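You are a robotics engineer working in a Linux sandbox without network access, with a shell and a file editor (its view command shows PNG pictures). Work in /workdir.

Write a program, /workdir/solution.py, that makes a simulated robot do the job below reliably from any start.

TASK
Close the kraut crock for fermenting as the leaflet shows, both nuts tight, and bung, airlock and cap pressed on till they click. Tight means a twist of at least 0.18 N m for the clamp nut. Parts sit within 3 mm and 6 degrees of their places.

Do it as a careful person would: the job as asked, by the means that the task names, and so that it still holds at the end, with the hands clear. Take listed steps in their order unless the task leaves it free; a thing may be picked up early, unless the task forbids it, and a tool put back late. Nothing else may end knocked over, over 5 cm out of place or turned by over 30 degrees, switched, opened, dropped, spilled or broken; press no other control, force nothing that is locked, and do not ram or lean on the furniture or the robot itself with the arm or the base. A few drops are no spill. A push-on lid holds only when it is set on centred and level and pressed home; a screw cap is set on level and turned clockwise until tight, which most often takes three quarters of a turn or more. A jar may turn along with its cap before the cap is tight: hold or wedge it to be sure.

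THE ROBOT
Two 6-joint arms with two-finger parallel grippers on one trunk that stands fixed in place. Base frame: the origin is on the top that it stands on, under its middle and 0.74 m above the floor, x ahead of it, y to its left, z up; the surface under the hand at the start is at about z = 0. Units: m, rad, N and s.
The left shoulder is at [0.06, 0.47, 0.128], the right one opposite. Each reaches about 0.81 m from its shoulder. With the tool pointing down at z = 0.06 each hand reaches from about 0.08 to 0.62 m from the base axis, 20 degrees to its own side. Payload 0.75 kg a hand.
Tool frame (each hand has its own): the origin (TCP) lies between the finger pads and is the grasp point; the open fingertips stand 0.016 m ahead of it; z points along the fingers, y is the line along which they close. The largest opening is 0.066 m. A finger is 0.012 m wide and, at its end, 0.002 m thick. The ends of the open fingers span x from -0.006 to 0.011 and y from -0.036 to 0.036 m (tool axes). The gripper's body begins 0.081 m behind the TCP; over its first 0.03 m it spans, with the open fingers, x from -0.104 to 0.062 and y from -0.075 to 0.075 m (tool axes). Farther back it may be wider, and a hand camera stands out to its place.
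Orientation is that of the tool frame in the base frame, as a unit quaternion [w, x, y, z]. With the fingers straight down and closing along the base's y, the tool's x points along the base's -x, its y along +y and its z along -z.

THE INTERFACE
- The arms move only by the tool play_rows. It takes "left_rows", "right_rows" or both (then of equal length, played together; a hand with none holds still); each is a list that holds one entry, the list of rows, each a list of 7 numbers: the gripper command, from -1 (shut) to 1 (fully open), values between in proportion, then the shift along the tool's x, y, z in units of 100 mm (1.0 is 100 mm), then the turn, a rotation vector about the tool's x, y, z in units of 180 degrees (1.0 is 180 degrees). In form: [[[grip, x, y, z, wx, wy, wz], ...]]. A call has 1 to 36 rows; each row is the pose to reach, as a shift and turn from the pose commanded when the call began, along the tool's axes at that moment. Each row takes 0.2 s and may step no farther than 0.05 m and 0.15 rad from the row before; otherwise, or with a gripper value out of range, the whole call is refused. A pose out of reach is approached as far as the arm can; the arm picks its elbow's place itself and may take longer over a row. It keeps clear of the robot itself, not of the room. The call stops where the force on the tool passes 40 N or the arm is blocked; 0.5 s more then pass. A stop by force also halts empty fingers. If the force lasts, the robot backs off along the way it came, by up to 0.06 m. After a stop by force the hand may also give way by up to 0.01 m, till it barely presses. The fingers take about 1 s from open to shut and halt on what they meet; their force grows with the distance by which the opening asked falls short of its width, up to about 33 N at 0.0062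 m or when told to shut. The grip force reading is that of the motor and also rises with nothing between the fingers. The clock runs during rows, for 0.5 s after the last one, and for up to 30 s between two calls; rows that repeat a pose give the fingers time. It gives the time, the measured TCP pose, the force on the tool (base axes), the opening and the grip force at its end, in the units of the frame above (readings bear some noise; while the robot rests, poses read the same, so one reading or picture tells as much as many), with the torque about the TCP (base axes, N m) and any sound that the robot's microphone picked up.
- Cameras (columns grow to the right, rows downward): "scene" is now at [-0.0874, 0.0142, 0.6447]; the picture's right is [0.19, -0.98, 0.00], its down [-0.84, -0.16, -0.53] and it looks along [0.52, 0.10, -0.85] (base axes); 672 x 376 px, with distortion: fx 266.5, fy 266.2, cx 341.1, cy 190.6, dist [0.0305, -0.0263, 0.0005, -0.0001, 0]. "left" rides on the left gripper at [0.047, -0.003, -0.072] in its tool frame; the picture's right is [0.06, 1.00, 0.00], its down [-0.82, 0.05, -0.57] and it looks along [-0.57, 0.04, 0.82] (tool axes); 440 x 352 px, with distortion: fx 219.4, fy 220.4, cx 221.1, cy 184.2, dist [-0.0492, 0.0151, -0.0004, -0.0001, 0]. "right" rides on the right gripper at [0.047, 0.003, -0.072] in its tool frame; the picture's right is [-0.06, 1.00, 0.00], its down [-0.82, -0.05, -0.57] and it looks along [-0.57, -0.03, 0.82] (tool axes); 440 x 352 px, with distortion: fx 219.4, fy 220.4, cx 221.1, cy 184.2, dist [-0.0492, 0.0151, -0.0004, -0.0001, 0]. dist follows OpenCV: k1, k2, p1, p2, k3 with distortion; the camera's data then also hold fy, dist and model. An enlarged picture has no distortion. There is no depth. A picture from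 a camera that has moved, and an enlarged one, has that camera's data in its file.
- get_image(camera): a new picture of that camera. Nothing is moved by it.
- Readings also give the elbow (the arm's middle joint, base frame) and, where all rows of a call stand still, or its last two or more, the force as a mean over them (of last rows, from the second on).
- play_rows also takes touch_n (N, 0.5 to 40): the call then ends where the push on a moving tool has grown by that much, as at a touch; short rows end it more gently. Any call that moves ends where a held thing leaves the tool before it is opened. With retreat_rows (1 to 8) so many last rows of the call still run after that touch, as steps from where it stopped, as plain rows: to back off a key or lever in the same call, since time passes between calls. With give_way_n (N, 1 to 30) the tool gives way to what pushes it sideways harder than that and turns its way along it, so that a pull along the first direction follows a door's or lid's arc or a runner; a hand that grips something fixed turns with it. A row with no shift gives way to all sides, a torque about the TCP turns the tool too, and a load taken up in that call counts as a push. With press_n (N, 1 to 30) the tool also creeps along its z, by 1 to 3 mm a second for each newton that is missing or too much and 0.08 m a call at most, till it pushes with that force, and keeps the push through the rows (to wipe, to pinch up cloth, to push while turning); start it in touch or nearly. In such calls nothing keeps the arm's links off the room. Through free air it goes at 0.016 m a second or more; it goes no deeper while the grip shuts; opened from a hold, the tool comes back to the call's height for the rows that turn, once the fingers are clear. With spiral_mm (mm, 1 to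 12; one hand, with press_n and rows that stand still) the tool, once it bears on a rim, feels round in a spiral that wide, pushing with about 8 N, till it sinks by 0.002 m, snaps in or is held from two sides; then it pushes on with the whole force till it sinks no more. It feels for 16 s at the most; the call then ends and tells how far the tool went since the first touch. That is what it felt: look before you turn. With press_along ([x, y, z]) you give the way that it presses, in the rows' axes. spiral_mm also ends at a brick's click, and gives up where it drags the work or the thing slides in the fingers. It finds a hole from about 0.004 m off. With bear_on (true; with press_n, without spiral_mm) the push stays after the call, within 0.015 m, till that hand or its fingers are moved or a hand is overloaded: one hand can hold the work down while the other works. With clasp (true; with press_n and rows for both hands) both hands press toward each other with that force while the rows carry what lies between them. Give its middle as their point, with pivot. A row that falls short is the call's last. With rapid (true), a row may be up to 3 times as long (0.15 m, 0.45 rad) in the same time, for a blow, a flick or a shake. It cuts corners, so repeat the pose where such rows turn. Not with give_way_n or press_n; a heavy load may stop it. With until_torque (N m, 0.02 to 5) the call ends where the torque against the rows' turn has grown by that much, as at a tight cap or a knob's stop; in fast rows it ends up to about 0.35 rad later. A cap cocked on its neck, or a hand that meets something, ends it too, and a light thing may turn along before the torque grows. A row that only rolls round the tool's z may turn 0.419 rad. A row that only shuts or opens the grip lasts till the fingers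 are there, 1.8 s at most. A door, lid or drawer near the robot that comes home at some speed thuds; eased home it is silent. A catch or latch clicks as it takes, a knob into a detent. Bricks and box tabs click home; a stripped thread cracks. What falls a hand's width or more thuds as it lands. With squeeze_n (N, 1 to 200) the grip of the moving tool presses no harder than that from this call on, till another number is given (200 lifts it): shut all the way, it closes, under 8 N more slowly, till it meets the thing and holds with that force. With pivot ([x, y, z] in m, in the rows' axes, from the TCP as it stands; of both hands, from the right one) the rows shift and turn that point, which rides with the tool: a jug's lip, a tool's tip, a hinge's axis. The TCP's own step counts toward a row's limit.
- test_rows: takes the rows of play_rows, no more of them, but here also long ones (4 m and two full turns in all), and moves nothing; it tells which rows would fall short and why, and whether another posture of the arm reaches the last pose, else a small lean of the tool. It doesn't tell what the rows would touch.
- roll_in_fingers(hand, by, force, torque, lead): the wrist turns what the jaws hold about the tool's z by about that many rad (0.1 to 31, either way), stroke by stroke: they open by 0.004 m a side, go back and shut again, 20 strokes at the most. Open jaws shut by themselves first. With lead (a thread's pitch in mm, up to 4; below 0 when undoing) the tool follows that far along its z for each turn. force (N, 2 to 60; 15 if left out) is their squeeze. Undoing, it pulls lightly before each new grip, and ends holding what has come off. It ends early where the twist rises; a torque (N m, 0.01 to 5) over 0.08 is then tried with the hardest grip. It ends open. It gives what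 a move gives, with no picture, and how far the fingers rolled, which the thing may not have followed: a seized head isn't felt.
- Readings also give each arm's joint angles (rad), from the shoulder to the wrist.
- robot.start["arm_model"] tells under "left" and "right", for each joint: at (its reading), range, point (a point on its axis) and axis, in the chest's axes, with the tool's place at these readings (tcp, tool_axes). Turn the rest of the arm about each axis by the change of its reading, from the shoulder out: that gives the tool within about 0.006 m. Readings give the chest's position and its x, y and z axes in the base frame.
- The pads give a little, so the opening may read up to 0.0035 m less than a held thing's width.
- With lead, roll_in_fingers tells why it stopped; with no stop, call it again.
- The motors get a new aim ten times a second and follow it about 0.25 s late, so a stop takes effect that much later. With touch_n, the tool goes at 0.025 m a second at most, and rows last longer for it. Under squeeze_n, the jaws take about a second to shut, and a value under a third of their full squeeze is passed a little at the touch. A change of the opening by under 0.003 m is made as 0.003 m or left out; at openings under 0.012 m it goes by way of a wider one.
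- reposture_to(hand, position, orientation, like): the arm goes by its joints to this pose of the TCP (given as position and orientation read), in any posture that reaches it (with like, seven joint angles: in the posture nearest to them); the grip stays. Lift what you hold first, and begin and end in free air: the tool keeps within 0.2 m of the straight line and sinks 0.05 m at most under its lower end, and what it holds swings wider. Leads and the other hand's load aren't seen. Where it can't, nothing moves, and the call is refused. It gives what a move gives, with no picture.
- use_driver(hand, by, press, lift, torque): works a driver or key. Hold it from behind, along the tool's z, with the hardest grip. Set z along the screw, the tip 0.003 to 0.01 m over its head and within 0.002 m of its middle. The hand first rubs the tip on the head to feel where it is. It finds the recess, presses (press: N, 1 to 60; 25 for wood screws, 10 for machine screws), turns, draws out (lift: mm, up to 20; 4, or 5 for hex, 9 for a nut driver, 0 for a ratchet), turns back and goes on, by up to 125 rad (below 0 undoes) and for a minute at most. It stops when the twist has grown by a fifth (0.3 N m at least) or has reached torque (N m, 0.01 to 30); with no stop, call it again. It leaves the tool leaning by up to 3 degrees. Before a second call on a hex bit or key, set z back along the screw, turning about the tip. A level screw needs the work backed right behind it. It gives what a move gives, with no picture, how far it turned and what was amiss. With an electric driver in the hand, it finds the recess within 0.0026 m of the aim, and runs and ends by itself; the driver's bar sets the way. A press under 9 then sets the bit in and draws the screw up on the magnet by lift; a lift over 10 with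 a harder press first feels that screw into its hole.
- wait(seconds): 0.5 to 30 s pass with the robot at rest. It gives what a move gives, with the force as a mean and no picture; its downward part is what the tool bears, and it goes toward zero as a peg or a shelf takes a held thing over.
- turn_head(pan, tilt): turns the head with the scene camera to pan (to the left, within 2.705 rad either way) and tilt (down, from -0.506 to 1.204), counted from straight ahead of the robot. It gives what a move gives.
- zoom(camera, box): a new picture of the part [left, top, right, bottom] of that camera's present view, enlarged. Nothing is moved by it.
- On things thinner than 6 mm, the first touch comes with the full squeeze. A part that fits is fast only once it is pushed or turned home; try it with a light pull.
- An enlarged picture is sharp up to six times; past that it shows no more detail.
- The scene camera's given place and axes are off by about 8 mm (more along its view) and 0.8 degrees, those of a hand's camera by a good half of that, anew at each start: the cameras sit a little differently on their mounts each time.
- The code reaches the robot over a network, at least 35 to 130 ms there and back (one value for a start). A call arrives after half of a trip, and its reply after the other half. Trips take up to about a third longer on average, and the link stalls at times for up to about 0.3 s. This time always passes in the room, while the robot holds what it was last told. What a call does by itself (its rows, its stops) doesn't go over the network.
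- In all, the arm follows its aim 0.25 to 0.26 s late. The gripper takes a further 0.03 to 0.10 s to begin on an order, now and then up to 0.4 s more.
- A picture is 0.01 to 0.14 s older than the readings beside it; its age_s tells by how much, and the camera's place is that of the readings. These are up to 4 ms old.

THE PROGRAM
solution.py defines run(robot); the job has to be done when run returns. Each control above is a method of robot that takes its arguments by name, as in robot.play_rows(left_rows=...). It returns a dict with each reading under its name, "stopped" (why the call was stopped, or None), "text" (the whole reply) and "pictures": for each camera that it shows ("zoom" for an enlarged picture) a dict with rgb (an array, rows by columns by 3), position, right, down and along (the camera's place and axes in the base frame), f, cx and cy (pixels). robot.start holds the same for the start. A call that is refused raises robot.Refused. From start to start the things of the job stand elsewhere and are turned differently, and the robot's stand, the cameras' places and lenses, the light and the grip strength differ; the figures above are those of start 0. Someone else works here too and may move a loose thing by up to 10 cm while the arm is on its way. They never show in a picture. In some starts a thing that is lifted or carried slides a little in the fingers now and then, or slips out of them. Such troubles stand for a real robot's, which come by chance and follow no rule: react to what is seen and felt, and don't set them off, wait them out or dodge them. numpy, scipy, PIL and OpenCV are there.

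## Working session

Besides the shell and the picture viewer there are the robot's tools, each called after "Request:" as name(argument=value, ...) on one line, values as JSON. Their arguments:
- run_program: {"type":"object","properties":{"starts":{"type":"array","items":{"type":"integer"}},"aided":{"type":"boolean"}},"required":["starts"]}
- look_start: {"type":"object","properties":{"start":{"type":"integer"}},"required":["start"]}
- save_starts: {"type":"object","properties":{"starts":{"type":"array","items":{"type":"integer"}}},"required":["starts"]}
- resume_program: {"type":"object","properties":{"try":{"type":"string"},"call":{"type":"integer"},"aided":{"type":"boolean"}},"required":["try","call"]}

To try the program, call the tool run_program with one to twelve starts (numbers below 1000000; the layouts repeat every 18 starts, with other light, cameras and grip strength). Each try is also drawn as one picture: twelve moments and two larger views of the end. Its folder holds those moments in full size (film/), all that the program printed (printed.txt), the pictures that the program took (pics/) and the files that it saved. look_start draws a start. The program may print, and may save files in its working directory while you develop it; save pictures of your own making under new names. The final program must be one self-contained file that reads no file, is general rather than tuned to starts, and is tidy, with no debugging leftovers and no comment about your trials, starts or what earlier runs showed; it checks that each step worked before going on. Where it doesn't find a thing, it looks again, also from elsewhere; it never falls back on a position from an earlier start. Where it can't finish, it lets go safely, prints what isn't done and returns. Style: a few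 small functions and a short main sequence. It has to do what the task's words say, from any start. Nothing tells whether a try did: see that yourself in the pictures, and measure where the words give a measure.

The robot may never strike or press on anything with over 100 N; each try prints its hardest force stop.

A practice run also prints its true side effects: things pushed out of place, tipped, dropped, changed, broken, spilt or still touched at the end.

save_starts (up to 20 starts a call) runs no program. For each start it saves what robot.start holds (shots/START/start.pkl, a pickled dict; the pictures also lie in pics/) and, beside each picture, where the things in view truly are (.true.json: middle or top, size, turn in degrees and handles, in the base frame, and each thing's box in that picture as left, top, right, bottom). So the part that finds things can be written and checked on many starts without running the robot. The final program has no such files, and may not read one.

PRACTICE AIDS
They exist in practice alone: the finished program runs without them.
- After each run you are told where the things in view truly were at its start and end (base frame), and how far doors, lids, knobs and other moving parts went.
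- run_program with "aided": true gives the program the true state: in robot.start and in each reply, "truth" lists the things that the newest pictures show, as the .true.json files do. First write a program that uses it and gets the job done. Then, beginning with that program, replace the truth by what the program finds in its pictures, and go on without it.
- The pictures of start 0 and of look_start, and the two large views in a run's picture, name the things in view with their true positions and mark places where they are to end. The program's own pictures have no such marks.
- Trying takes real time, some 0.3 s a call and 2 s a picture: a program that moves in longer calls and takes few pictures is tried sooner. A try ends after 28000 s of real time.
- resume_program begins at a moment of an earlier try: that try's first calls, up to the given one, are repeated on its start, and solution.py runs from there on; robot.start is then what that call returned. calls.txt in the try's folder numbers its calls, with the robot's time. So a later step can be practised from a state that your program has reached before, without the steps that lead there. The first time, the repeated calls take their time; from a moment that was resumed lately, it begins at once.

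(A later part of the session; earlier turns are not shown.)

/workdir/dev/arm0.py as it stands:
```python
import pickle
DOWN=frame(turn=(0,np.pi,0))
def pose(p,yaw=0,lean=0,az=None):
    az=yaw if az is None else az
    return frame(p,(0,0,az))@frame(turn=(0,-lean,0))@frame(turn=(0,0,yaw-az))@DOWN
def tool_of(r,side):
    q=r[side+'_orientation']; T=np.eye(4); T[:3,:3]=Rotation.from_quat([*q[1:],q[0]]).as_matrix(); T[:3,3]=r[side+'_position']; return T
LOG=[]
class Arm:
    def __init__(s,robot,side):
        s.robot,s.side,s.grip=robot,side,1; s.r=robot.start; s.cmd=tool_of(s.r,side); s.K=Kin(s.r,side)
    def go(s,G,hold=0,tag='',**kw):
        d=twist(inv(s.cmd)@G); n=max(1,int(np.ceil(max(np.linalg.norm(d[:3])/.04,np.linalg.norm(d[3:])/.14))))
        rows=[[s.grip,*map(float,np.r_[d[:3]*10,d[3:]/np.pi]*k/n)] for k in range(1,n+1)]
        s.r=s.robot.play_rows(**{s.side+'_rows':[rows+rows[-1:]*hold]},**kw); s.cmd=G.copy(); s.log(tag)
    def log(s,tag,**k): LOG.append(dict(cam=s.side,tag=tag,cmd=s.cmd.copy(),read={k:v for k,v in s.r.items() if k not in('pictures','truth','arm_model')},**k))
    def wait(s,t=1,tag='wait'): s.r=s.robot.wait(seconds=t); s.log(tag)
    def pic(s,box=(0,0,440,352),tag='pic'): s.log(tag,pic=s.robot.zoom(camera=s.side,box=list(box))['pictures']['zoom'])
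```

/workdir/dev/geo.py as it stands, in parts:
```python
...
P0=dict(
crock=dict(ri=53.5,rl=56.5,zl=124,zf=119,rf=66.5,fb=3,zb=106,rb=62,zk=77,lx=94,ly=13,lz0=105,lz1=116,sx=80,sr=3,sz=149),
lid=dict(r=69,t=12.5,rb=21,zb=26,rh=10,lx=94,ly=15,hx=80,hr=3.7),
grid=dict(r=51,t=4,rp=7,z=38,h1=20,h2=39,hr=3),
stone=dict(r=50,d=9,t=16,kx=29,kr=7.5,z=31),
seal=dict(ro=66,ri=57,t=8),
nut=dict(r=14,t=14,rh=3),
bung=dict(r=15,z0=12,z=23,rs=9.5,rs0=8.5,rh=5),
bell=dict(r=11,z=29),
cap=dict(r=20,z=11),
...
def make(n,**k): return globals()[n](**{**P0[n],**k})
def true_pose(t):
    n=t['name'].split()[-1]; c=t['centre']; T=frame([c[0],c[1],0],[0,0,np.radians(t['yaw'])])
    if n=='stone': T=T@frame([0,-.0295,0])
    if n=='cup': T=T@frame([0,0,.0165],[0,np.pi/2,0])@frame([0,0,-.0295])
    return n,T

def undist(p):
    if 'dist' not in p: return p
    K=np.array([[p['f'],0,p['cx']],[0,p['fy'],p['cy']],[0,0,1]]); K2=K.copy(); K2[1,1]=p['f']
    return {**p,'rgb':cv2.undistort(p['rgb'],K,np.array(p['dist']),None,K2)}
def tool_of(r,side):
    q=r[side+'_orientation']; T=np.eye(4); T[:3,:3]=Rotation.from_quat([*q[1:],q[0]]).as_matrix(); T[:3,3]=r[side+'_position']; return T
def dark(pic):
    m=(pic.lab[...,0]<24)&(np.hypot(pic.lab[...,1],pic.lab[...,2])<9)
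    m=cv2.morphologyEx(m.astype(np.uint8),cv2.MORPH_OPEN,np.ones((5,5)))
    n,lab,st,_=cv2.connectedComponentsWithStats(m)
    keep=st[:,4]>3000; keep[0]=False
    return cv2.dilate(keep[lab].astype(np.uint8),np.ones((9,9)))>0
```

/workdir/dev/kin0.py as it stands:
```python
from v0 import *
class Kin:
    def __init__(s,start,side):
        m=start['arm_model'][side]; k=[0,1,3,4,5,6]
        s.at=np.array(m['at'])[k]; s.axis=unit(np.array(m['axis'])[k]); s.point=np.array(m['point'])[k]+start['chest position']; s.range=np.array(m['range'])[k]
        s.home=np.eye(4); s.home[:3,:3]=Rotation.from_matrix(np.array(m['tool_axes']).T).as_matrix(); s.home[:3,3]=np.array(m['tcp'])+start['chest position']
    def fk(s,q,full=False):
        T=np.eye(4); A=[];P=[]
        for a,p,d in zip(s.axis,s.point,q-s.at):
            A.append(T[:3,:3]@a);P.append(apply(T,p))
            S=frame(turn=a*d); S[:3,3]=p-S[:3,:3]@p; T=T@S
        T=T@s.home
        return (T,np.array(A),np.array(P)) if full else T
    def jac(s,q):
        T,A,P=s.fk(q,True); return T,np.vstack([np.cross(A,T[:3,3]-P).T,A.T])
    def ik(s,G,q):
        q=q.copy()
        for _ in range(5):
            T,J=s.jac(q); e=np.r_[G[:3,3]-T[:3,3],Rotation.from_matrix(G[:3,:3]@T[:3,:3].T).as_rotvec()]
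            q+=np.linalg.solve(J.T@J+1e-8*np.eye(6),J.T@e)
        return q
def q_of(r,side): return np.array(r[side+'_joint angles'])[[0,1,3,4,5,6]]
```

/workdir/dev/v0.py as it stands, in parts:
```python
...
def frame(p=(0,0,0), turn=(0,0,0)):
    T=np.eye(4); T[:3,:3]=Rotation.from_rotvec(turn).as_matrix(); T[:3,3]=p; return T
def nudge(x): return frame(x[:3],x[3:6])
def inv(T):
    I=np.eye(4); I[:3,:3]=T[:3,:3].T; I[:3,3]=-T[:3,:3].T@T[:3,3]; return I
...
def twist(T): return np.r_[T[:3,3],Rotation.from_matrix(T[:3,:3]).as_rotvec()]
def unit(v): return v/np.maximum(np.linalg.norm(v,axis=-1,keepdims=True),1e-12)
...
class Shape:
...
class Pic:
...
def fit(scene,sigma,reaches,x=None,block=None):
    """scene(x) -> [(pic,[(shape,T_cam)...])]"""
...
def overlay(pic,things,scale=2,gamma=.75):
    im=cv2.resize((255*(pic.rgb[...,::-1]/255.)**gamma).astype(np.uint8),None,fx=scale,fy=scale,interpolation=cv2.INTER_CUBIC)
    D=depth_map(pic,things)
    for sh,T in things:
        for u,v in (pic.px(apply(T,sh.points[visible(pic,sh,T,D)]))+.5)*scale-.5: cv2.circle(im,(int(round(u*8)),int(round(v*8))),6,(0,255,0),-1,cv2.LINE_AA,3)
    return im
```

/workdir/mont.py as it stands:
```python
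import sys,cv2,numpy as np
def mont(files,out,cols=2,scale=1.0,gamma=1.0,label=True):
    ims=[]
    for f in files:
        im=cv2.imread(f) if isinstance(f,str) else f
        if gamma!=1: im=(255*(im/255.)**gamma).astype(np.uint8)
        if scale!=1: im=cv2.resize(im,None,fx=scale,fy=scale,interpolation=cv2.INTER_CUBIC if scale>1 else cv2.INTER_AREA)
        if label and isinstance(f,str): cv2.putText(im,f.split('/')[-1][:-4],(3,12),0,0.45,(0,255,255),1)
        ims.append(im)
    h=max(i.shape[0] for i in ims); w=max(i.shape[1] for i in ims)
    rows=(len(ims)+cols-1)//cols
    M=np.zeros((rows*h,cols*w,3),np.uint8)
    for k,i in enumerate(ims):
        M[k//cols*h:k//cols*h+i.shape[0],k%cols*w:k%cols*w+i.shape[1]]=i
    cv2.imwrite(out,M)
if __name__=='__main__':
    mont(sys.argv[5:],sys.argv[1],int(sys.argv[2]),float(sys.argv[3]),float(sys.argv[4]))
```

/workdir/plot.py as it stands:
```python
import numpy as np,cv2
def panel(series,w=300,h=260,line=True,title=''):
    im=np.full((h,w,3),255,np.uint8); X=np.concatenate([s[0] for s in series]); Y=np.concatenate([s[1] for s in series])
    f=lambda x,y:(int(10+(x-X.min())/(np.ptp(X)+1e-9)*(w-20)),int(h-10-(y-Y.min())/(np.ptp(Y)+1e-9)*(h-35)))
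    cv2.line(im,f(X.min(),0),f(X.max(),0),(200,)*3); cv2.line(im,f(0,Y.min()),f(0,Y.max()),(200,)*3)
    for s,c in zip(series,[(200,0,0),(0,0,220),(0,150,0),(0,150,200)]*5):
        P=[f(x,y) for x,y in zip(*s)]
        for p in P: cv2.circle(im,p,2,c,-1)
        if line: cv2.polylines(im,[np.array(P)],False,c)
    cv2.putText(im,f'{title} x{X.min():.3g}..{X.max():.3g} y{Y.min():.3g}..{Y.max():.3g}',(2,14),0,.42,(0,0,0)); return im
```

View /workdir/tmp/a.png

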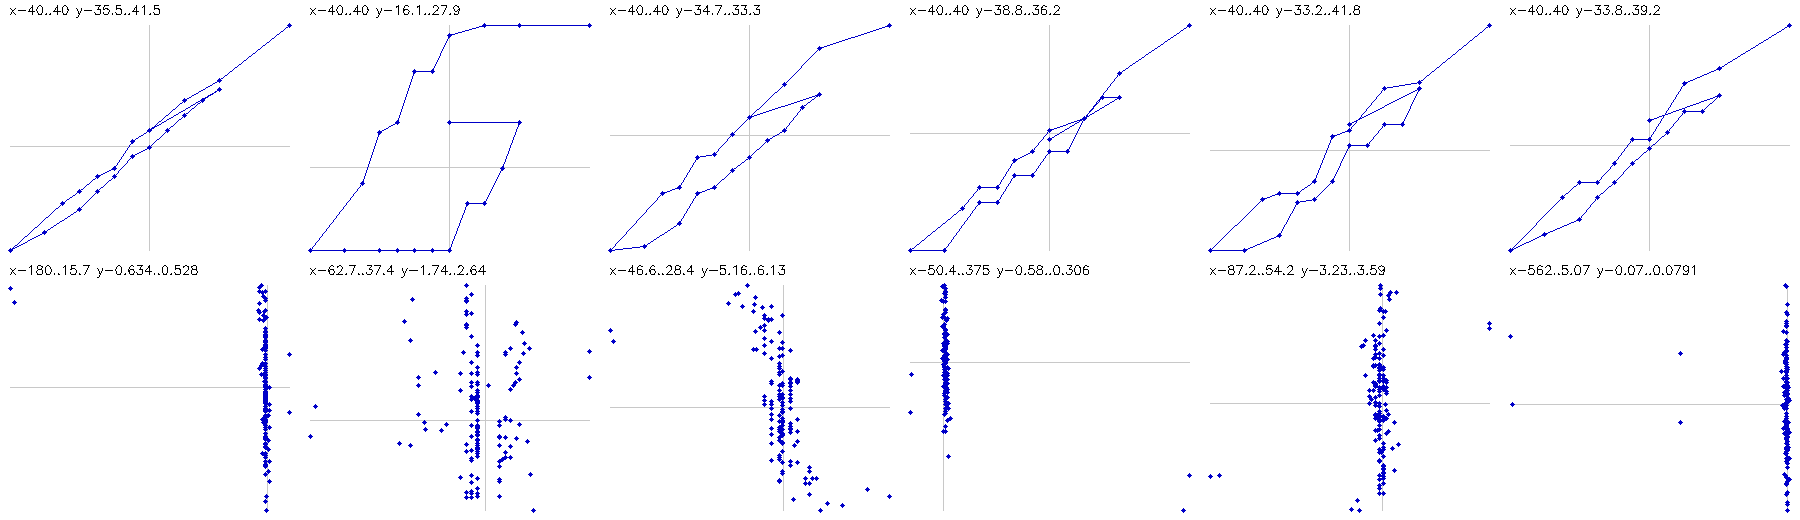

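```bash
cd /workdir; python3 - <<'E'
s=open('dev/geo.py').read()
s=s.replace("ri=53.5,rl=56.5,zl=124,zf=119","ri=53.3,rl=56,zl=123.4,zf=118.8").replace("rb=62,zk=77,lx=94,ly=13,lz0=105,lz1=116","rb=62,zk=76,lx=94,ly=14,lz0=105,lz1=115")
s=s.replace("r=69,t=12.5,rb=21,zb=26,rh=10,lx=94,ly=15,hx=80,hr=3.7","r=69,t=11.7,rb=22,zb=25.7,rh=10,lx=94,ly=17,hx=80,hr=3.5").replace("kx=29","kx=28.2").replace("ri=57,t=8","ri=57.4,t=7.5").replace("nut=dict(r=14,t=14","nut=dict(r=13.9,t=14.8").replace("bell=dict(r=11,z=29)","bell=dict(r=10.7,z=29.3)")
open('dev/geo.py','w').write(s)
E
cat > tmp/t6.py <<'E'
import sys; sys.path[:0]=['dev','.']
from geo import *; from kin0 import *; import pickle,json
from plot import panel; from mont import mont
np.set_printoptions(suppress=True,linewidth=200)
st=pickle.load(open('shots/0/start.pkl','rb')); K=Kin(st,'left')
TR=[true_pose(t) for t in json.load(open('shots/0/pics/000_scene.true.json'))['things'] if 'leaflet' not in t['name']]
SH={n:make(n) for n in P0}
L=[l for l in pickle.load(open('runs/007_start0/log.pkl','rb')) if l['cam']=='left' and 'pic' in l]
M=nudge([ 0.04725968,-0.0025757,-0.07022901,-0.49060278,-0.46034347,1.45948951]); dq=np.radians([ 1.04,0.68,-0.61,-3.03,1.14,-1.33]); dM=nudge([-.0007,.0014,-.0057,-.008,0,0])
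out=[]
for l in L:
    p=Pic(l['pic']); B=dark(p); q=K.ik(p.T@inv(M),q_of(l['read'],'left')); C=K.fk(q+dq)@dM@M
    scene=lambda x:[(p,[(SH[n],inv(C@nudge(x))@T) for n,T in TR])]
    x,info=fit(scene,[.004]*3+[.02]*3,[6,4,3,2,2,1.5],block=lambda p:B); C=C@nudge(x)
    l['q']=q; l['d']=K.ik(C@inv(dM@M),q)-q-dq; out.append((l,C,info))
    print(l['tag'],np.round((q-L[0]['q'])*1e3),np.round(l['d']*1e3,1),np.round(twist(inv(K.fk(q+dq))@C@inv(dM@M))[:3]*1e3,1),round(info['good'],2))
pickle.dump(out,open('tmp/hand7.pkl','wb'))
E
python3 tmp/t6.py | awk 'NR<=1 || (NR>=2 && NR<=46) || NR%2==0' | cut -c1-130
```

```text
pic [0. 0. 0. 0. 0. 0.] [-4.2  2.3 -1.7  1.   0.3 -6.5] [-0.6  1.5  0.5] 0.78
p0 [40.  2. -1. -3.  0. -0.] [-4.7  2.1 -2.7  0.9  1.9 -7.3] [-0.4  1.7  0.1] 0.78
p0 [21.  2. -1.  2. -0. -6.] [-4.1  2.5 -3.5  0.6  2.5 -7. ] [-0.4  1.5  0. ] 0.76
p0 [ 4.  3. -2. -1. -1. -6.] [-3.8  1.6 -1.1  0.5  0.2 -6.1] [-0.4  1.4  0.4] 0.78
p0 [-18.   4.  -2.   1.  -1.  -6.] [-2.3  0.6  1.2 -0.6 -2.  -4.4] [-0.3  1.   0.6] 0.78
p0 [-36.   3.  -2.  -1.   2.  -6.] [-0.4  2.1 -1.8 -1.5 -0.1 -2.8] [-0.6  0.4  0.3] 0.75
p0 [-22.   4.  -2.  -1.   1.  -4.] [-2.1  0.5  0.8 -0.4 -1.8 -4.8] [-0.4  0.9  0.5] 0.79
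p0 [-2.  5. -2. -1. -2. -2.] [-3.8  1.1 -0.5  0.9 -0.2 -6. ] [-0.3  1.4  0.3] 0.77
p0 [17.  5. -1. -1. -2. -1.] [-3.7  2.1 -1.8  0.5  0.7 -7. ] [-0.5  1.4  0.4] 0.77
p0 [ 4.  5. -1. -1. -3. -4.] [-3.5  1.3 -1.1  0.8  0.7 -5.9] [-0.2  1.2  0.2] 0.77
p1 [ 3. 39. -1. -0. -1. -5.] [-3.1  1.1 -1.5 -0.2  1.6 -5.3] [-0.1  1.3  0. ] 0.74
p1 [ 2. 39. -2.  0.  1. -5.] [-3.3  1.  -0.8 -0.1  0.8 -5.9] [-0.2  1.4  0.2] 0.75
p1 [ 1. 38. -3. -0.  1. -7.] [-3.   1.4 -1.7 -0.5  1.4 -5.1] [-0.2  1.3  0.1] 0.75
p1 [-1. 17. -3.  1.  0. -8.] [-3.2  1.2 -0.6  0.1  0.1 -5.4] [-0.3  1.2  0.3] 0.75
p1 [-0. -5. -4. -2.  2. -8.] [-3.3  1.7 -1.1  0.4  0.2 -5.9] [-0.4  1.2  0.4] 0.77
p1 [-0. -5. -4. -1.  1. -8.] [-4.   1.7 -0.9  1.  -0.  -6.5] [-0.4  1.4  0.5] 0.79
p1 [ 0. -5. -3. -1. -0. -9.] [-3.9  2.1 -2.   1.1  0.6 -6.1] [-0.5  1.3  0.3] 0.8
p1 [ 0. 20. -4. -0.  1. -8.] [-3.   0.6 -0.4 -0.4  0.2 -5.6] [-0.1  1.3  0.2] 0.76
p1 [ 0. 20. -5.  1.  2. -8.] [-3.5  0.5  0.2  0.1 -0.5 -5.9] [-0.2  1.4  0.3] 0.77
p2 [-0. 20. 27. -1.  2. -9.] [-3.   1.  -1.3  0.2  1.7 -5.4] [-0.   1.2  0. ] 0.76
p2 [-0. 19. 20. -0.  2. -8.] [-2.8  1.9 -2.1 -0.6  1.6 -5.8] [-0.3  1.2  0.2] 0.78
p2 [-0. 18.  0. -1.  3. -9.] [-3.2  0.9 -1.3  0.1  1.  -5.3] [-0.2  1.3  0. ] 0.76
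p2 [  0.  17. -21.  -1.   3.  -8.] [-4.2  1.2 -0.2  1.4 -0.5 -5.8] [-0.4  1.4  0.5] 0.76
p2 [  0.  17. -40.  -1.   1.  -8.] [-4.8  1.3 -0.3  2.4 -0.1 -6.2] [-0.3  1.5  0.5] 0.78
p2 [  1.  17. -32.  -2.  -0.  -3.] [-3.1  0.8  0.4  0.1 -0.8 -5.2] [-0.3  1.2  0.5] 0.76
p2 [  1.  17. -14.   0.   0.  -5.] [-4.4  0.7  0.1  1.5 -0.3 -6.1] [-0.2  1.5  0.4] 0.78
p2 [ 1. 17.  6.  3. -0. -5.] [-3.3  0.7 -0.4 -0.1  0.3 -6. ] [-0.2  1.3  0.2] 0.77
p2 [ 0. 16. -0. -0.  3. -6.] [-3.3  1.2 -2.   0.4  1.6 -5.3] [-0.2  1.3 -0.1] 0.77
p3 [ 0. 16. -4. 39.  4. -6.] [-3.5  1.7 -2.2  0.7  1.9 -5.9] [-0.3  1.3  0. ] 0.77
p3 [ 0. 16. -3. 23.  3. -6.] [-3.5  1.9 -3.1  0.9  2.7 -5.7] [-0.2  1.3 -0.2] 0.75
p3 [-0. 16. -5.  5.  4. -7.] [-3.5  0.8  0.2  0.5 -0.6 -5.5] [-0.3  1.3  0.4] 0.76
p3 [ -0.  16.  -7. -14.   3.  -7.] [-2.6  0.2  1.2 -0.2 -1.2 -5. ] [-0.1  1.1  0.5] 0.76
p3 [ -0.  16.  -6. -36.   1.  -6.] [-2.7  0.8 -0.5 -1.  -0.1 -5.5] [-0.2  1.3  0.3] 0.76
p3 [ -0.  15.  -6. -20.   1.  -6.] [-3.   0.4  0.8 -0.7 -1.3 -5.5] [-0.2  1.3  0.5] 0.77
p3 [-0. 15. -7. -2.  2. -7.] [-3.3  0.8  0.8  0.3 -0.8 -5.3] [-0.2  1.2  0.6] 0.78
p3 [-0. 15. -5. 16.  0. -6.] [-3.8  1.7 -2.   0.9  1.6 -6.2] [-0.3  1.4  0.1] 0.78
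p3 [-0. 15. -5.  0.  1. -7.] [-3.   1.  -0.5  0.3  0.1 -5.3] [-0.2  1.1  0.3] 0.76
p4 [-0. 16. -7.  0. 42. -6.] [-2.5 -0.3  0.5 -0.5  0.7 -5.5] [0.2 1.1 0.1] 0.78
p4 [ 0. 14. -5.  0. 21. -6.] [-3.2  2.1 -2.4  0.   1.2 -6.2] [-0.5  1.3  0.2] 0.78
p4 [ 0. 14. -5. -2.  4. -7.] [-3.1  1.6 -2.  -0.   2.2 -5.4] [-0.1  1.3  0.1] 0.76
p4 [ -0.  14.  -5.   0. -15.  -7.] [-3.4  0.4  1.   1.  -1.6 -5.2] [-0.3  1.2  0.5] 0.75
p4 [ -0.  15.  -7.   0. -34.  -7.] [-3.6  0.5  0.3  1.3 -0.2 -5.4] [-0.1  1.2  0.4] 0.75
p4 [ -0.  14.  -7.  -2. -28.  -7.] [-3.9  1.1 -0.5  1.7  0.5 -4.9] [-0.2  1.3  0.4] 0.76
p4 [ 0. 13. -5.  0.  1. -7.] [-3.   1.  -0.7  0.   0.3 -5.5] [-0.2  1.2  0.2] 0.78
p4 [ 0. 14. -7.  0. 21. -7.] [-3.2  1.8 -1.8  0.6  0.9 -5.6] [-0.4  1.1  0.2] 0.78
p4 [ 0. 14. -7. -0.  8. -7.] [-3.8  1.1 -1.1  1.1  1.  -5.6] [-0.2  1.3  0.2] 0.78
p5 [-0. 13. -7. -2.  0. 17.] [-2.   1.4 -0.8 -0.6 -0.1 -4.3] [-0.4  0.9  0.4] 0.76
p5 [ -0.  13.  -5.   1.   1. -19.] [-3.6  1.4 -0.7  1.1  0.1 -5.8] [-0.3  1.2  0.4] 0.78
p5 [  0.  14.  -7.  -1.   2. -30.] [-3.5  1.1 -0.7  0.9  0.3 -5.4] [-0.2  1.2  0.3] 0.78
p5 [ 1. 14. -8. -1.  2.  9.] [-3.2  0.1  0.8  0.  -0.8 -5.3] [-0.1  1.3  0.3] 0.76
crock [  -3.  276. -354.   20.  328.   -0.] [-3.7 -5.1  7.   1.7 -3.1 -4.7] [0.9 1.4 0. ] 0.75
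crock [  12. -109.  215.   -8. -223.    9.] [-2.9  2.2 -5.7  0.5  7.2 -4.1] [ 0.   1.1 -0.8] 0.71
crock [  34. -372.  592.  -44. -648.   38.] [-5.5  8.6 -7.4  2.1  1.2 -7.6] [-1.8  1.5  1.4] 0.6
crock [  -74.  -115.   189.    -8.  -223. -1181.] [ -1.3   7.7 -10.9   0.6   6.   -2.7] [-0.3  1.7 -0.1] 0.79
crock [  99.  -90.  157.  -14. -214. 1190.] [ 4.2  4.4 -1.8 -5.9 -0.9  3.7] [ 0.3 -1.1  1.2] 0.62
crock [  77.   60.  -61.  -15. -145. 2269.] [-2.1 -2.7  3.7 -0.7 -4.3 -1.6] [-0.9 -0.7 -0. ] 0.65
crock [ -25.  376. -461.   83.  443.  218.] [-5.5 -3.5  4.7  5.2 -1.1 -6.2] [ 0.4  1.7 -0.2] 0.7
crock [ 247. -539.  902. -504. -980.  693.] [ -8.    4.4  -7.8   5.4   4.8 -15.6] [-1.7  2.   0.8] 0.64
```

```bash
cd /workdir; cat >> dev/geo.py <<'E'
P0['finger']=dict(xa=-6,xb=6,yt=2,z1=-20,xa1=-9,xb1=14,xo1=20,yo1=14,xc1=-6,yi=0,yi1=0)
def finger(xa,xb,yt,z1,xa1,xb1,xo1,yo1,xc1,yi,yi1):
    tip=np.array([(xa,yi,16),(xb,yi,16),(xb,yt,16),(xa,yt,16)],float); root=np.array([(xa1,yi1,z1),(xb1,yi1,z1),(xo1,yo1,z1),(xc1,yo1*.7,z1)],float)
    def ring(c): return np.vstack([np.linspace(a,b,n,endpoint=False) for a,b,n in zip(c,np.roll(c,-1,0),(12,3,3,3))])
    v=np.concatenate([np.linspace(ring(root),ring(tip),25),[ring(tip)*0+tip.mean(0)]])
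    out=[Shape(v),Shape(v[:,::-1]*(1,-1,1))]
    for s in out: s.sharp[:]=False
    return out
E
cat > tmp/t7.py <<'E'
import sys; sys.path[:0]=['dev','.']
from geo import *; import pickle,functools
from mont import mont
np.set_printoptions(suppress=True,linewidth=200)
L=pickle.load(open('runs/006_start0/log.pkl','rb'))[20:28]
V=[(Pic(l['pic']),tool_of(l['read'],'right'),l['read']['right_grip_width']) for l in L]
M=inv(V[0][1])@V[0][0].T; M=nudge([-.003,.0017,.0028,0,0,0])@M
def tri(a,b):
    # same finger point in two openings -> tool coords relative to finger face
    A=[];B=[]
    for (i,u,v,s) in (a,b):
        p,t,w=V[i]; d=unit(M[:3,:3]@np.r_[(np.array([u,v])-p.c)/p.f,1]); Q=np.eye(3)-np.outer(d,d); A.append(Q); B.append(Q@(M[:3,3]-[0,s*w/2,0]))
    return np.round(np.linalg.lstsq(np.vstack(A),np.concatenate(B),rcond=None)[0]*1e3,1)
print(tri((1,22,103,-1),(5,163,97,-1)),tri((1,36,153,-1),(5,169,149,-1)),tri((1,408,85,1),(5,262,92,1)),tri((1,399,139,1),(5,262,145,1)))
F=make('finger')
ims=[overlay(p,[(F[0],inv(M)@frame([0,w/2,0])),(F[1],inv(M)@frame([0,-w/2,0]))],1.5,.5) for p,t,w in V[:6]]
mont(ims[0::2]+ims[1::2],'tmp/a.png',3,.9)
E
python3 tmp/t7.py
```

```text
[ 8.1  1.5 15.5] [-1.8  1.4 15.3] [ 8.   1.8 14.8] [-2.1  1.7 14.8]
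```

View /workdir/tmp/a.png

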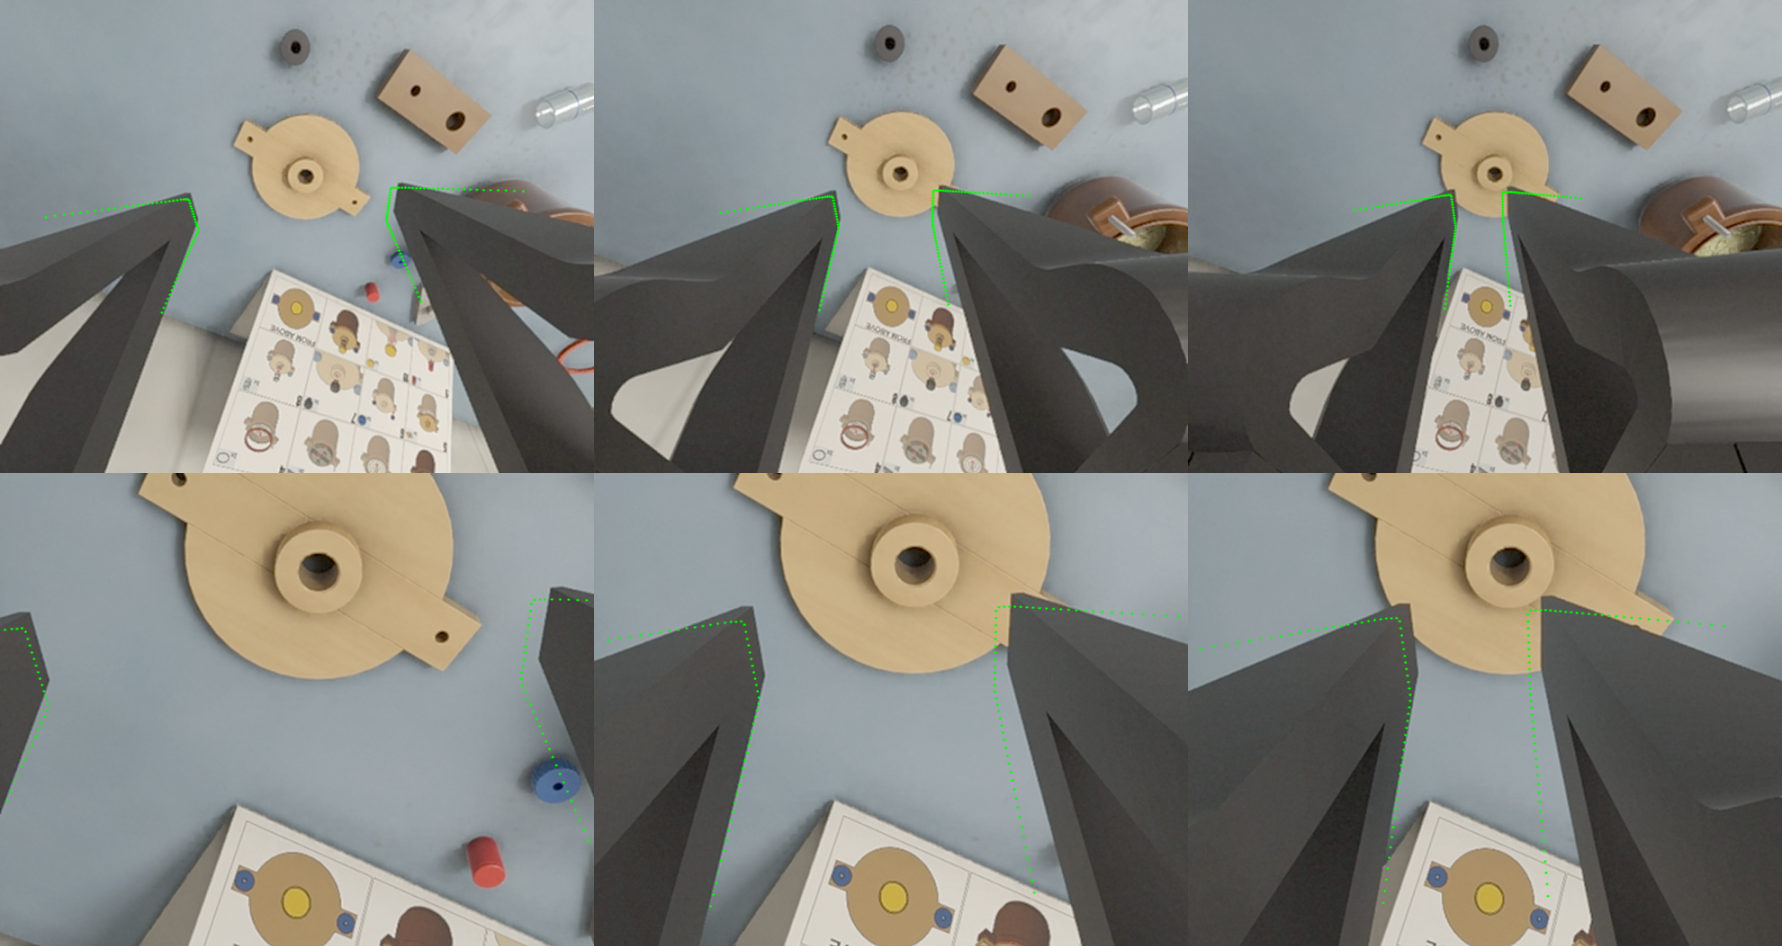

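```bash
cd /workdir; cat > tmp/t8.py <<'E'
import sys; sys.path[:0]=['dev','.']
from geo import *; import pickle,functools
from mont import mont
np.set_printoptions(suppress=True,linewidth=200)
S=[pickle.load(open(f'shots/{s}/start.pkl','rb')) for s in range(18)]
MN={}
for side in('left','right'):
    X=np.array([twist(inv(tool_of(s,side))@Pic(s['pictures'][side]).T) for s in S]); print(side,X.mean(0),X.std(0)); MN[side]=nudge(X.mean(0))
L=pickle.load(open('runs/006_start0/log.pkl','rb'))[20:26]
V=[(Pic(l['pic']),'right',0,l['read']['right_grip_width']) for l in L]
k=0
for s in S:
    for side in('right','left'):
        V.append((Pic(undist(s['pictures'][side])),side,k,s[side+'_grip_width'])); k+=1
P0['finger'].update(xa=-2,xb=8,xa1=-9,xb1=10,xo1=12,yo1=20,yt=1.7)
keys='xa xb yt xa1 xo1 yo1 yi yi1'.split(); n=len(keys)
@functools.lru_cache(64)
def sh(v): return make('finger',**{k:P0['finger'][k]+d for k,d in zip(keys,v)})
def one(v,F,m):
    p,side,i,w=v; C=inv(nudge(m)@MN[side]); return (p,[(F[0],C@frame([0,w/2,0])),(F[1],C@frame([0,-w/2,0]))])
def rot_about_cam(side,m): # translation in tool axes, turn about the camera
    c=frame(MN[side][:3,3]); return twist(frame(m[:3])@c@frame(turn=m[3:])@inv(c))
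m=np.zeros((36,6)); d=np.zeros(n); sig=[.003]*3+[.005]*3
for rnd in range(4):
    F=sh(tuple(d))
    for i in range(36):
        W=[v for v in V if v[2]==i]
        m[i],info=fit(lambda x:[one(v,F,rot_about_cam(v[1],x)) for v in W],sig,[14,10,6,4,2,2] if rnd<2 else [3,2,2],m[i])
    print(np.round(m.mean(0)*1e3,2),np.round(m.std(0)*1e3,2))
    if rnd==3: break
    m-=m.mean(0)*(rnd>0)
    def scene(x): return [one(v,sh(tuple(x[:n])),rot_about_cam(v[1],m[v[2]]+x[n:n+6]*(v[2]==0))) for v in V]
    x,info=fit(scene,[3]*n+sig,[8,6,4,3,2,2],np.r_[d,np.zeros(6)]); d=x[:n]; m[0]+=x[n:]
    print({k:round(P0['finger'][k]+float(e),2) for k,e in zip(keys,d)},info['good'],np.round(m[:2]*1e3,1))
mont([overlay(*one(v,F,rot_about_cam(v[1],m[v[2]])),1,.5) for v in V[:12]],'tmp/a.png',4,.9)
E
python3 tmp/t8.py
```

```text
left [ 0.04739876 -0.00304121 -0.0704531  -0.49071444 -0.46076157  1.45948154] [0.0003463  0.00038913 0.0002281  0.00131996 0.00113032 0.00110588]
right [ 0.04724477  0.00296967 -0.07179371 -0.46874909 -0.49775515  1.57436098] [0.00064735 0.00047925 0.00021019 0.00120355 0.00145596 0.00085946]
[-0.55 -0.12 -0.11  0.31  0.35 -0.29] [2.49 2.05 3.79 1.02 0.66 0.93]
{'xa': -2.27, 'xb': 7.65, 'yt': 1.66, 'xa1': -10.1, 'xo1': 14.94, 'yo1': 16.84, 'yi': -0.01, 'yi1': 0.75} 0.6864439324116743 [[-3.9  0.8  3.3  1.6  3.7 -9.2]
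 [-0.6  2.  -4.   0.6 -0.2 -1.6]]
[-0.59  0.01 -0.05  0.09  0.61 -0.19] [2.89 2.1  4.24 2.24 1.37 3.49]
{'xa': -1.74, 'xb': 8.17, 'yt': 1.61, 'xa1': -10.5, 'xo1': 15.53, 'yo1': 16.89, 'yi': -0.05, 'yi1': 1.31} 0.8613405031688112 [[ -3.2   0.6   3.5   0.6   1.5 -10.5]
 [  0.1   1.9  -3.9   2.2  -0.8  -7.3]]
[-0.01  0.   -0.05 -0.02  0.3  -0.1 ] [2.91 2.09 4.27 2.19 1.34 3.38]
{'xa': -1.75, 'xb': 8.16, 'yt': 1.61, 'xa1': -11.01, 'xo1': 15.51, 'yo1': 17.01, 'yi': -0.07, 'yi1': 1.59} 0.8651296829971181 [[ -3.2   0.6   3.6   0.5   0.3 -10.9]
 [  0.1   1.8  -3.9   1.7  -0.2  -7.4]]
[ 0.05 -0.05 -0.15  0.07  0.05 -0.35] [2.89 2.13 4.09 2.09 1.3  3.18]
```

```bash
cd /workdir
cat dev/v0.py > solution.py; grep -v '^from v0' dev/kin0.py >> solution.py; cat dev/arm0.py >> solution.py; cat >> solution.py <<'E'
def run(robot):
    L,R=Arm(robot,'left'),Arm(robot,'right')
    R.go(pose([.3,-.45,.25]))
    rng=np.random.default_rng(1)
    a0=np.array([8,35,16,12,16,12])*1e-3
    def play(Q):
        rows=[[1,*map(float,twist(inv(L.cmd)@L.K.fk(q))*([10]*3+[1/np.pi]*3))] for q in Q]
        L.r=robot.play_rows(left_rows=[rows]); L.cmd=L.K.fk(Q[-1])
    def err(q): return (L.K.ik(tool_of(L.r,'left'),q_of(L.r,'left'))-q)*1e3
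    S={'hold':np.zeros(12),'alt12':np.linspace(1,0,12)*(-1)**np.arange(12),'alt24':np.linspace(1,0,24)*(-1)**np.arange(24),
       'alt24b':1.7*np.linspace(1,0,24)*(-1)**np.arange(24),'two32':np.linspace(1,0,32)*(-1)**(np.arange(32)//2),'three36':np.linspace(1,0,36)*(-1)**(np.arange(36)//3),'hold36':np.zeros(36)}
    out={}
    for name,s in S.items():
        E=[]
        for k in range(7):
            G=pose(np.array([.36,.16,.21])+rng.uniform(-.03,.03,3),-.9+rng.uniform(-.3,.3),rng.uniform(-.1,.1)); L.go(G); q=L.K.ik(G,q_of(L.r,'left'))
            play([q+a0*v for v in s]+[q]*(len(s)<36)); e=err(q); L.wait(1); E.append(np.r_[e,err(q)-e])
        E=np.array(E); print(name,'mean',E.mean(0)[:6].round(1),'sd',E.std(0)[:6].round(1),'creep',abs(E).mean(0)[6:].round(1))
    p=pose([.36,.16,.21],-.9); q=Rotation.from_matrix(p[:3,:3]).as_quat()
    r=robot.reposture_to(hand='left',position=list(p[:3,3]),orientation=[q[3],*q[:3]],like=L.r['left_joint angles']); L.r=r; print(err(L.K.ik(p,q_of(r,'left'))),r['clock'],r['stopped'])
E
```

```text
(no output)
```

Request:
run_program(starts=[0])

```text
start 0: the program crashed; ended at 145 s after 66 calls; force stops 0; side effects: none; picture: runs/008_start0/film.png
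truly, at the start (base frame, m): kraut crock middle [0.299, 0.114, 0.075], turned -105.0 degrees; pressing grid middle [0.235, 0.333, 0.019], turned 171.0 degrees; weight stone middle [0.457, 0.386, 0.016], turned -103.0 degrees; weight stone middle [0.472, 0.165, 0.016], turned 37.0 degrees; rubber seal middle [0.405, 0.564, 0.004], turned 166.0 degrees; crock lid middle [0.376, -0.151, 0.013], turned -91.0 degrees; airlock bell middle [0.497, 0.054, 0.015], turned -60.0 degrees; clamp nut middle [0.069, 0.177, 0.008], turned -13.0 degrees; clamp nut middle [0.422, 0.051, 0.008], turned 4.0 degrees; rubber bung middle [0.267, -0.229, 0.012], turned -174.0 degrees; airlock cup middle [0.155, 0.061, 0.017], turned -36.0 degrees; dust cap middle [0.149, -0.288, 0.006], turned -39.0 degrees; airlock holder middle [0.235, -0.07, 0.012], turned -90.0 degrees; kraut crock leaflet middle [0.644, 0.1, 0.133], turned -90.0 degrees
truly, at the end (base frame, m): kraut crock middle [0.299, 0.114, 0.075], turned -105.0 degrees; pressing grid middle [0.235, 0.333, 0.019], turned 171.0 degrees; weight stone middle [0.457, 0.386, 0.016], turned -103.0 degrees; weight stone middle [0.472, 0.165, 0.016], turned 37.0 degrees; rubber seal middle [0.405, 0.564, 0.004], turned 166.0 degrees; crock lid middle [0.376, -0.151, 0.013], turned -91.0 degrees; airlock bell middle [0.497, 0.054, 0.015], turned -60.0 degrees; clamp nut middle [0.069, 0.177, 0.008], turned -13.0 degrees; clamp nut middle [0.422, 0.051, 0.008], turned 4.0 degrees; rubber bung middle [0.267, -0.229, 0.012], turned -174.0 degrees; airlock cup middle [0.155, 0.061, 0.017], turned -36.0 degrees; dust cap middle [0.149, -0.288, 0.006], turned -39.0 degrees; kraut crock leaflet middle [0.644, 0.1, 0.133], turned -90.0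 degrees; airlock holder middle [0.235, -0.07, 0.012], turned -90.0 degrees
hold mean [-1.   0.4 -0.6  1.1  3.1  0.6] sd [ 2.9 16.2  6.6  1.8  4.2  5.3] creep [0.4 0.9 1.2 0.5 1.3 0.4]
alt12 mean [ 0.6  8.3 -0.5 -0.7  2.5  1.9] sd [0.6 3.8 2.8 0.6 3.5 2. ] creep [0.3 0.6 0.9 0.6 1.2 0.7]
alt24 mean [ 0.2 12.  -1.5  0.2  2.7  0.2] sd [0.9 4.2 1.7 1.6 1.3 1.7] creep [0.1 0.6 1.4 0.2 1.3 0.4]
Traceback (most recent call last):
  File "solution.py", line 157, in run
    play([q+a0*v for v in s]+[q]*(len(s)<36)); e=err(q); L.wait(1); E.append(np.r_[e,err(q)-e])
    ~~~~^^^^^^^^^^^^^^^^^^^^^^^^^^^^^^^^^^^^^
  File "solution.py", line 148, in play
    L.r=robot.play_rows(left_rows=[rows]); L.cmd=L.K.fk(Q[-1])
        ~~~~~~~~~~~~~~~^^^^^^^^^^^^^^^^^^
Refused: row 2 steps farther than a row can; nothing moved
```

```bash
cd /workdir; cat dev/v0.py > solution.py; grep -v '^from v0' dev/kin0.py >> solution.py; cat dev/arm0.py >> solution.py; cat >> solution.py <<'E'
def run(robot):
    np.set_printoptions(suppress=True,linewidth=200)
    L,R=Arm(robot,'left'),Arm(robot,'right')
    R.go(pose([.3,-.45,.25]))
    rng=np.random.default_rng(1)
    def play(Q):
        rows=[[1,*map(float,twist(inv(L.cmd)@L.K.fk(q))*([10]*3+[1/np.pi]*3))] for q in Q]
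        L.r=robot.play_rows(left_rows=[rows]); L.cmd=L.K.fk(Q[-1])
    def now(): return L.K.ik(tool_of(L.r,'left'),q_of(L.r,'left'))
    alt=lambda n,end=0:np.linspace(1,end,n)*(-1)**np.arange(n)
    two=lambda n:np.linspace(1,0,n)*(-1)**(np.arange(n)//2)
    S={'a':([5,0,12,8,12,8],alt(16)),'b':([5,0,12,8,12,8],alt(32)),'c':([5,0,10,8,10,8],two(32)),'d':([8,0,16,12,16,12],alt(16)),'e':([3,0,8,6,8,6],alt(10,.4))}
    for name,(a0,s) in S.items():
        E=[];a0=np.array(a0)*1e-3
        for k in range(6):
            G=pose(np.array([.36,.16,.21])+rng.uniform(-.03,.03,3),-.9+rng.uniform(-.3,.3),rng.uniform(-.1,.1)); L.go(G); q=L.K.ik(G,q_of(L.r,'left'))
            row=[]; bias=np.zeros(6)
            for it in range(3):
                qn=now(); T,J=L.K.jac(q); W=np.array([1,1,1,.1,.1,.1])
                g=q.copy(); d=qn[1]-q[1]; g[1]=qn[1]; o=[0,2,3,4,5]
                g[o]-=np.linalg.lstsq(W[:,None]*J[:,o],W*J[:,1]*d,rcond=None)[0]
                play([g+bias+a0*v for v in s]+[g+bias]*2); e=now()-g; bias-=.7*e*[1,0,1,1,1,1]
                row.append(np.r_[e*1e3,(tool_of(L.r,'left')[:3,3]-G[:3,3])*1e3])
            p=tool_of(L.r,'left')[:3,3]; L.wait(2); row.append(np.r_[np.zeros(6),(tool_of(L.r,'left')[:3,3]-p)*1e3])
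            E.append(row)
        E=np.array(E)
        for it in range(4): print(name,it,'mean',E[:,it].mean(0)[:6].round(1),'rms',np.sqrt((E[:,it]**2).mean(0)).round(1))
    p=pose([.36,.16,.21],-.9); q=Rotation.from_matrix(p[:3,:3]).as_quat()
    t=L.r['clock'];r=robot.reposture_to(hand='left',position=list(p[:3,3]),orientation=[q[3],*q[:3]],like=L.r['left_joint angles']); L.r=r; print((now()-L.K.ik(p,q_of(r,'left')))*1e3,r['clock']-t,r['stopped'])
E
```

```text
(no output)
```

Request:
run_program(starts=[0])

```text
start 0: the program ran to its end; ended at 588 s after 152 calls; force stops 0; side effects: none; picture: runs/009_start0/film.png
truly, at the start (base frame, m): kraut crock middle [0.299, 0.114, 0.075], turned -105.0 degrees; pressing grid middle [0.235, 0.333, 0.019], turned 171.0 degrees; weight stone middle [0.457, 0.386, 0.016], turned -103.0 degrees; weight stone middle [0.472, 0.165, 0.016], turned 37.0 degrees; rubber seal middle [0.405, 0.564, 0.004], turned 166.0 degrees; crock lid middle [0.376, -0.151, 0.013], turned -91.0 degrees; airlock bell middle [0.497, 0.054, 0.015], turned -60.0 degrees; clamp nut middle [0.069, 0.177, 0.008], turned -13.0 degrees; clamp nut middle [0.422, 0.051, 0.008], turned 4.0 degrees; rubber bung middle [0.267, -0.229, 0.012], turned -174.0 degrees; airlock cup middle [0.155, 0.061, 0.017], turned -36.0 degrees; dust cap middle [0.149, -0.288, 0.006], turned -39.0 degrees; airlock holder middle [0.235, -0.07, 0.012], turned -90.0 degrees; kraut crock leaflet middle [0.644, 0.1, 0.133], turned -90.0 degrees
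truly, at the end (base frame, m): kraut crock middle [0.299, 0.114, 0.075], turned -105.0 degrees; pressing grid middle [0.235, 0.333, 0.019], turned 171.0 degrees; weight stone middle [0.457, 0.386, 0.016], turned -103.0 degrees; weight stone middle [0.472, 0.165, 0.016], turned 37.0 degrees; rubber seal middle [0.405, 0.564, 0.004], turned 166.0 degrees; crock lid middle [0.376, -0.151, 0.013], turned -91.0 degrees; airlock bell middle [0.497, 0.054, 0.015], turned -60.0 degrees; clamp nut middle [0.069, 0.177, 0.008], turned -13.0 degrees; clamp nut middle [0.422, 0.051, 0.008], turned 4.0 degrees; rubber bung middle [0.267, -0.229, 0.012], turned -174.0 degrees; airlock cup middle [0.155, 0.061, 0.017], turned -36.0 degrees; dust cap middle [0.149, -0.288, 0.006], turned -39.0 degrees; kraut crock leaflet middle [0.644, 0.1, 0.133], turned -90.0 degrees; airlock holder middle [0.235, -0.07, 0.012], turned -90.0 degrees
a 0 mean [ 0.4  0.4 -0.8 -1.1  2.6  0.3] rms [0.7 1.3 1.4 2.4 3.8 2.  0.3 0.6 0.5]
a 1 mean [-0.8  0.9  0.2  1.1  0.3 -1.2] rms [1.2 1.  0.6 2.3 2.9 2.3 1.2 0.9 0.5]
a 2 mean [ 0.5 -0.5  0.6 -1.1 -0.7  1.6] rms [1.1 1.  1.9 1.9 2.4 3.1 1.2 1.1 0.4]
a 3 mean [0. 0. 0. 0. 0. 0.] rms [0.  0.  0.  0.  0.  0.  0.2 0.1 0.1]
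b 0 mean [ 0.4  0.7 -1.5  0.1  2.8  0.4] rms [1.  3.1 2.9 1.4 3.4 2.1 0.6 0.7 0.8]
b 1 mean [ 0.1  0.4 -0.2 -1.4  1.2  0.3] rms [0.7 0.8 1.2 1.9 2.6 2.1 0.8 0.7 0.3]
b 2 mean [-0.4  0.3 -0.6  0.7  1.6 -0.7] rms [0.6 1.1 2.3 1.8 2.7 2.2 0.7 0.8 0.3]
b 3 mean [0. 0. 0. 0. 0. 0.] rms [0.  0.  0.  0.  0.  0.  0.1 0.1 0.1]
c 0 mean [ 0.8 -0.5 -2.7 -2.7  4.4  1.5] rms [1.  2.9 3.8 2.9 4.8 1.8 0.7 0.7 1.3]
c 1 mean [ 0.2 -0.   0.6 -1.7 -0.2  0. ] rms [0.7 0.9 2.2 2.  1.7 2.5 0.8 0.9 0.5]
c 2 mean [ 0.   0.6 -1.5  1.   1.5  0.4] rms [1.  1.  2.  1.8 3.2 1.8 0.9 0.9 0.4]
c 3 mean [0. 0. 0. 0. 0. 0.] rms [0.  0.  0.  0.  0.  0.  0.1 0.1 0.2]
d 0 mean [ 0.8 -0.6 -2.  -1.3  3.8  0.9] rms [1.2 3.2 3.3 2.5 4.2 1.9 0.3 0.6 1.6]
d 1 mean [ 0.6  0.8 -1.   0.1  1.8  0.5] rms [0.8 1.5 2.3 1.5 3.5 2.  0.8 1.  0.6]
d 2 mean [ 0.4  0.2 -1.3 -0.8  1.6  1.2] rms [0.9 0.6 1.4 2.5 2.5 1.6 0.8 1.  0.4]
d 3 mean [0. 0. 0. 0. 0. 0.] rms [0.  0.  0.  0.  0.  0.  0.1 0.1 0.2]
e 0 mean [ 0.8  1.8 -2.2 -2.5  4.9  2.1] rms [1.  3.  4.2 2.6 5.5 3.  0.4 0.5 0.5]
e 1 mean [ 0.7 -0.1  0.4 -0.9  1.2  0.6] rms [0.8 1.1 1.4 1.1 2.5 1.7 0.8 0.9 0.4]
e 2 mean [-0.  -0.3  0.5  1.5  0.8 -0.9] rms [0.8 0.6 2.2 2.2 1.8 1.2 0.9 0.9 0.5]
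e 3 mean [0. 0. 0. 0. 0. 0.] rms [0.  0.  0.  0.  0.  0.  0.2 0.1 0.2]
[-1.78440912 44.57404662 -8.03840631 -3.11943793  7.22531219  2.22373077] 1.0 None
```

```bash
cd /workdir
cat dev/v0.py > solution.py; grep -v '^from v0' dev/kin0.py >> solution.py; cat dev/arm0.py >> solution.py; cat >> solution.py <<'E'
def run(robot):
    np.set_printoptions(suppress=True,linewidth=200)
    L,R=Arm(robot,'left'),Arm(robot,'right')
    L.go(pose([.3,.47,.25])); R.go(pose([.3,-.47,.25]))
    robot.turn_head(pan=0,tilt=1.0)
    def test(arm,Gs):
        rows=[[1,*map(float,twist(inv(arm.cmd)@G)*([10]*3+[1/np.pi]*3))] for G in Gs]
        return robot.test_rows(**{arm.side+'_rows':[rows]})
    out=[]
    r=test(R,[pose([.3,-.3,.02]),pose([.12,-.1,.02]),pose([.3,-.3,.02]),pose([.12,-.05,.02])]); print(r)
    for z,lean in ((.02,0),(.12,0),(.25,0),(.02,.5)):
        for yaw in (0,1.57):
            line=[]
            for a in np.radians([-110,-90,-70,-50,-30,-10,10,30,50]):
                u=np.array([np.cos(a),np.sin(a)])
                P=[pose([.33,-.2,.25],1)]+[pose([*(u*d),z],a+np.pi+yaw if lean else yaw+.5,lean,a+np.pi) for d in(.27,.25,.23,.21,.19,.17,.15,.13,.11,.09,.07)]
                t=test(R,P)['text']; out.append((z,lean,yaw,a,t))
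    pickle.dump(out,open('rows.pkl','wb'))
    r=robot.turn_head(pan=-.6,tilt=.5)
    for yaw,g in ((-.6,1),(-.6+1.57,1),(-.6+1.57,-1),(-.6+3.14,-.5)):
        R.grip=g
        if yaw>2: R.go(pose([.36,-.29,.3],1.8))
        R.go(pose([.36,-.29,.3],yaw,0),hold=5); R.wait(1)
        R.log('hand',pic=robot.zoom(camera='scene',box=[210,110,470,290])['pictures']['zoom'])
    R.go(pose([.36,-.29,.3],1)); R.go(pose([.36,-.29,.3],0))
    robot.turn_head(pan=0,tilt=1.0)
    R.grip=-.3
    for yaw in (0,1.57,3.0):
        R.go(pose([.3,-.3,.25],yaw),hold=3); R.wait(1)
    pickle.dump(LOG,open('log.pkl','wb'))
E
```

```text
(no output)
```

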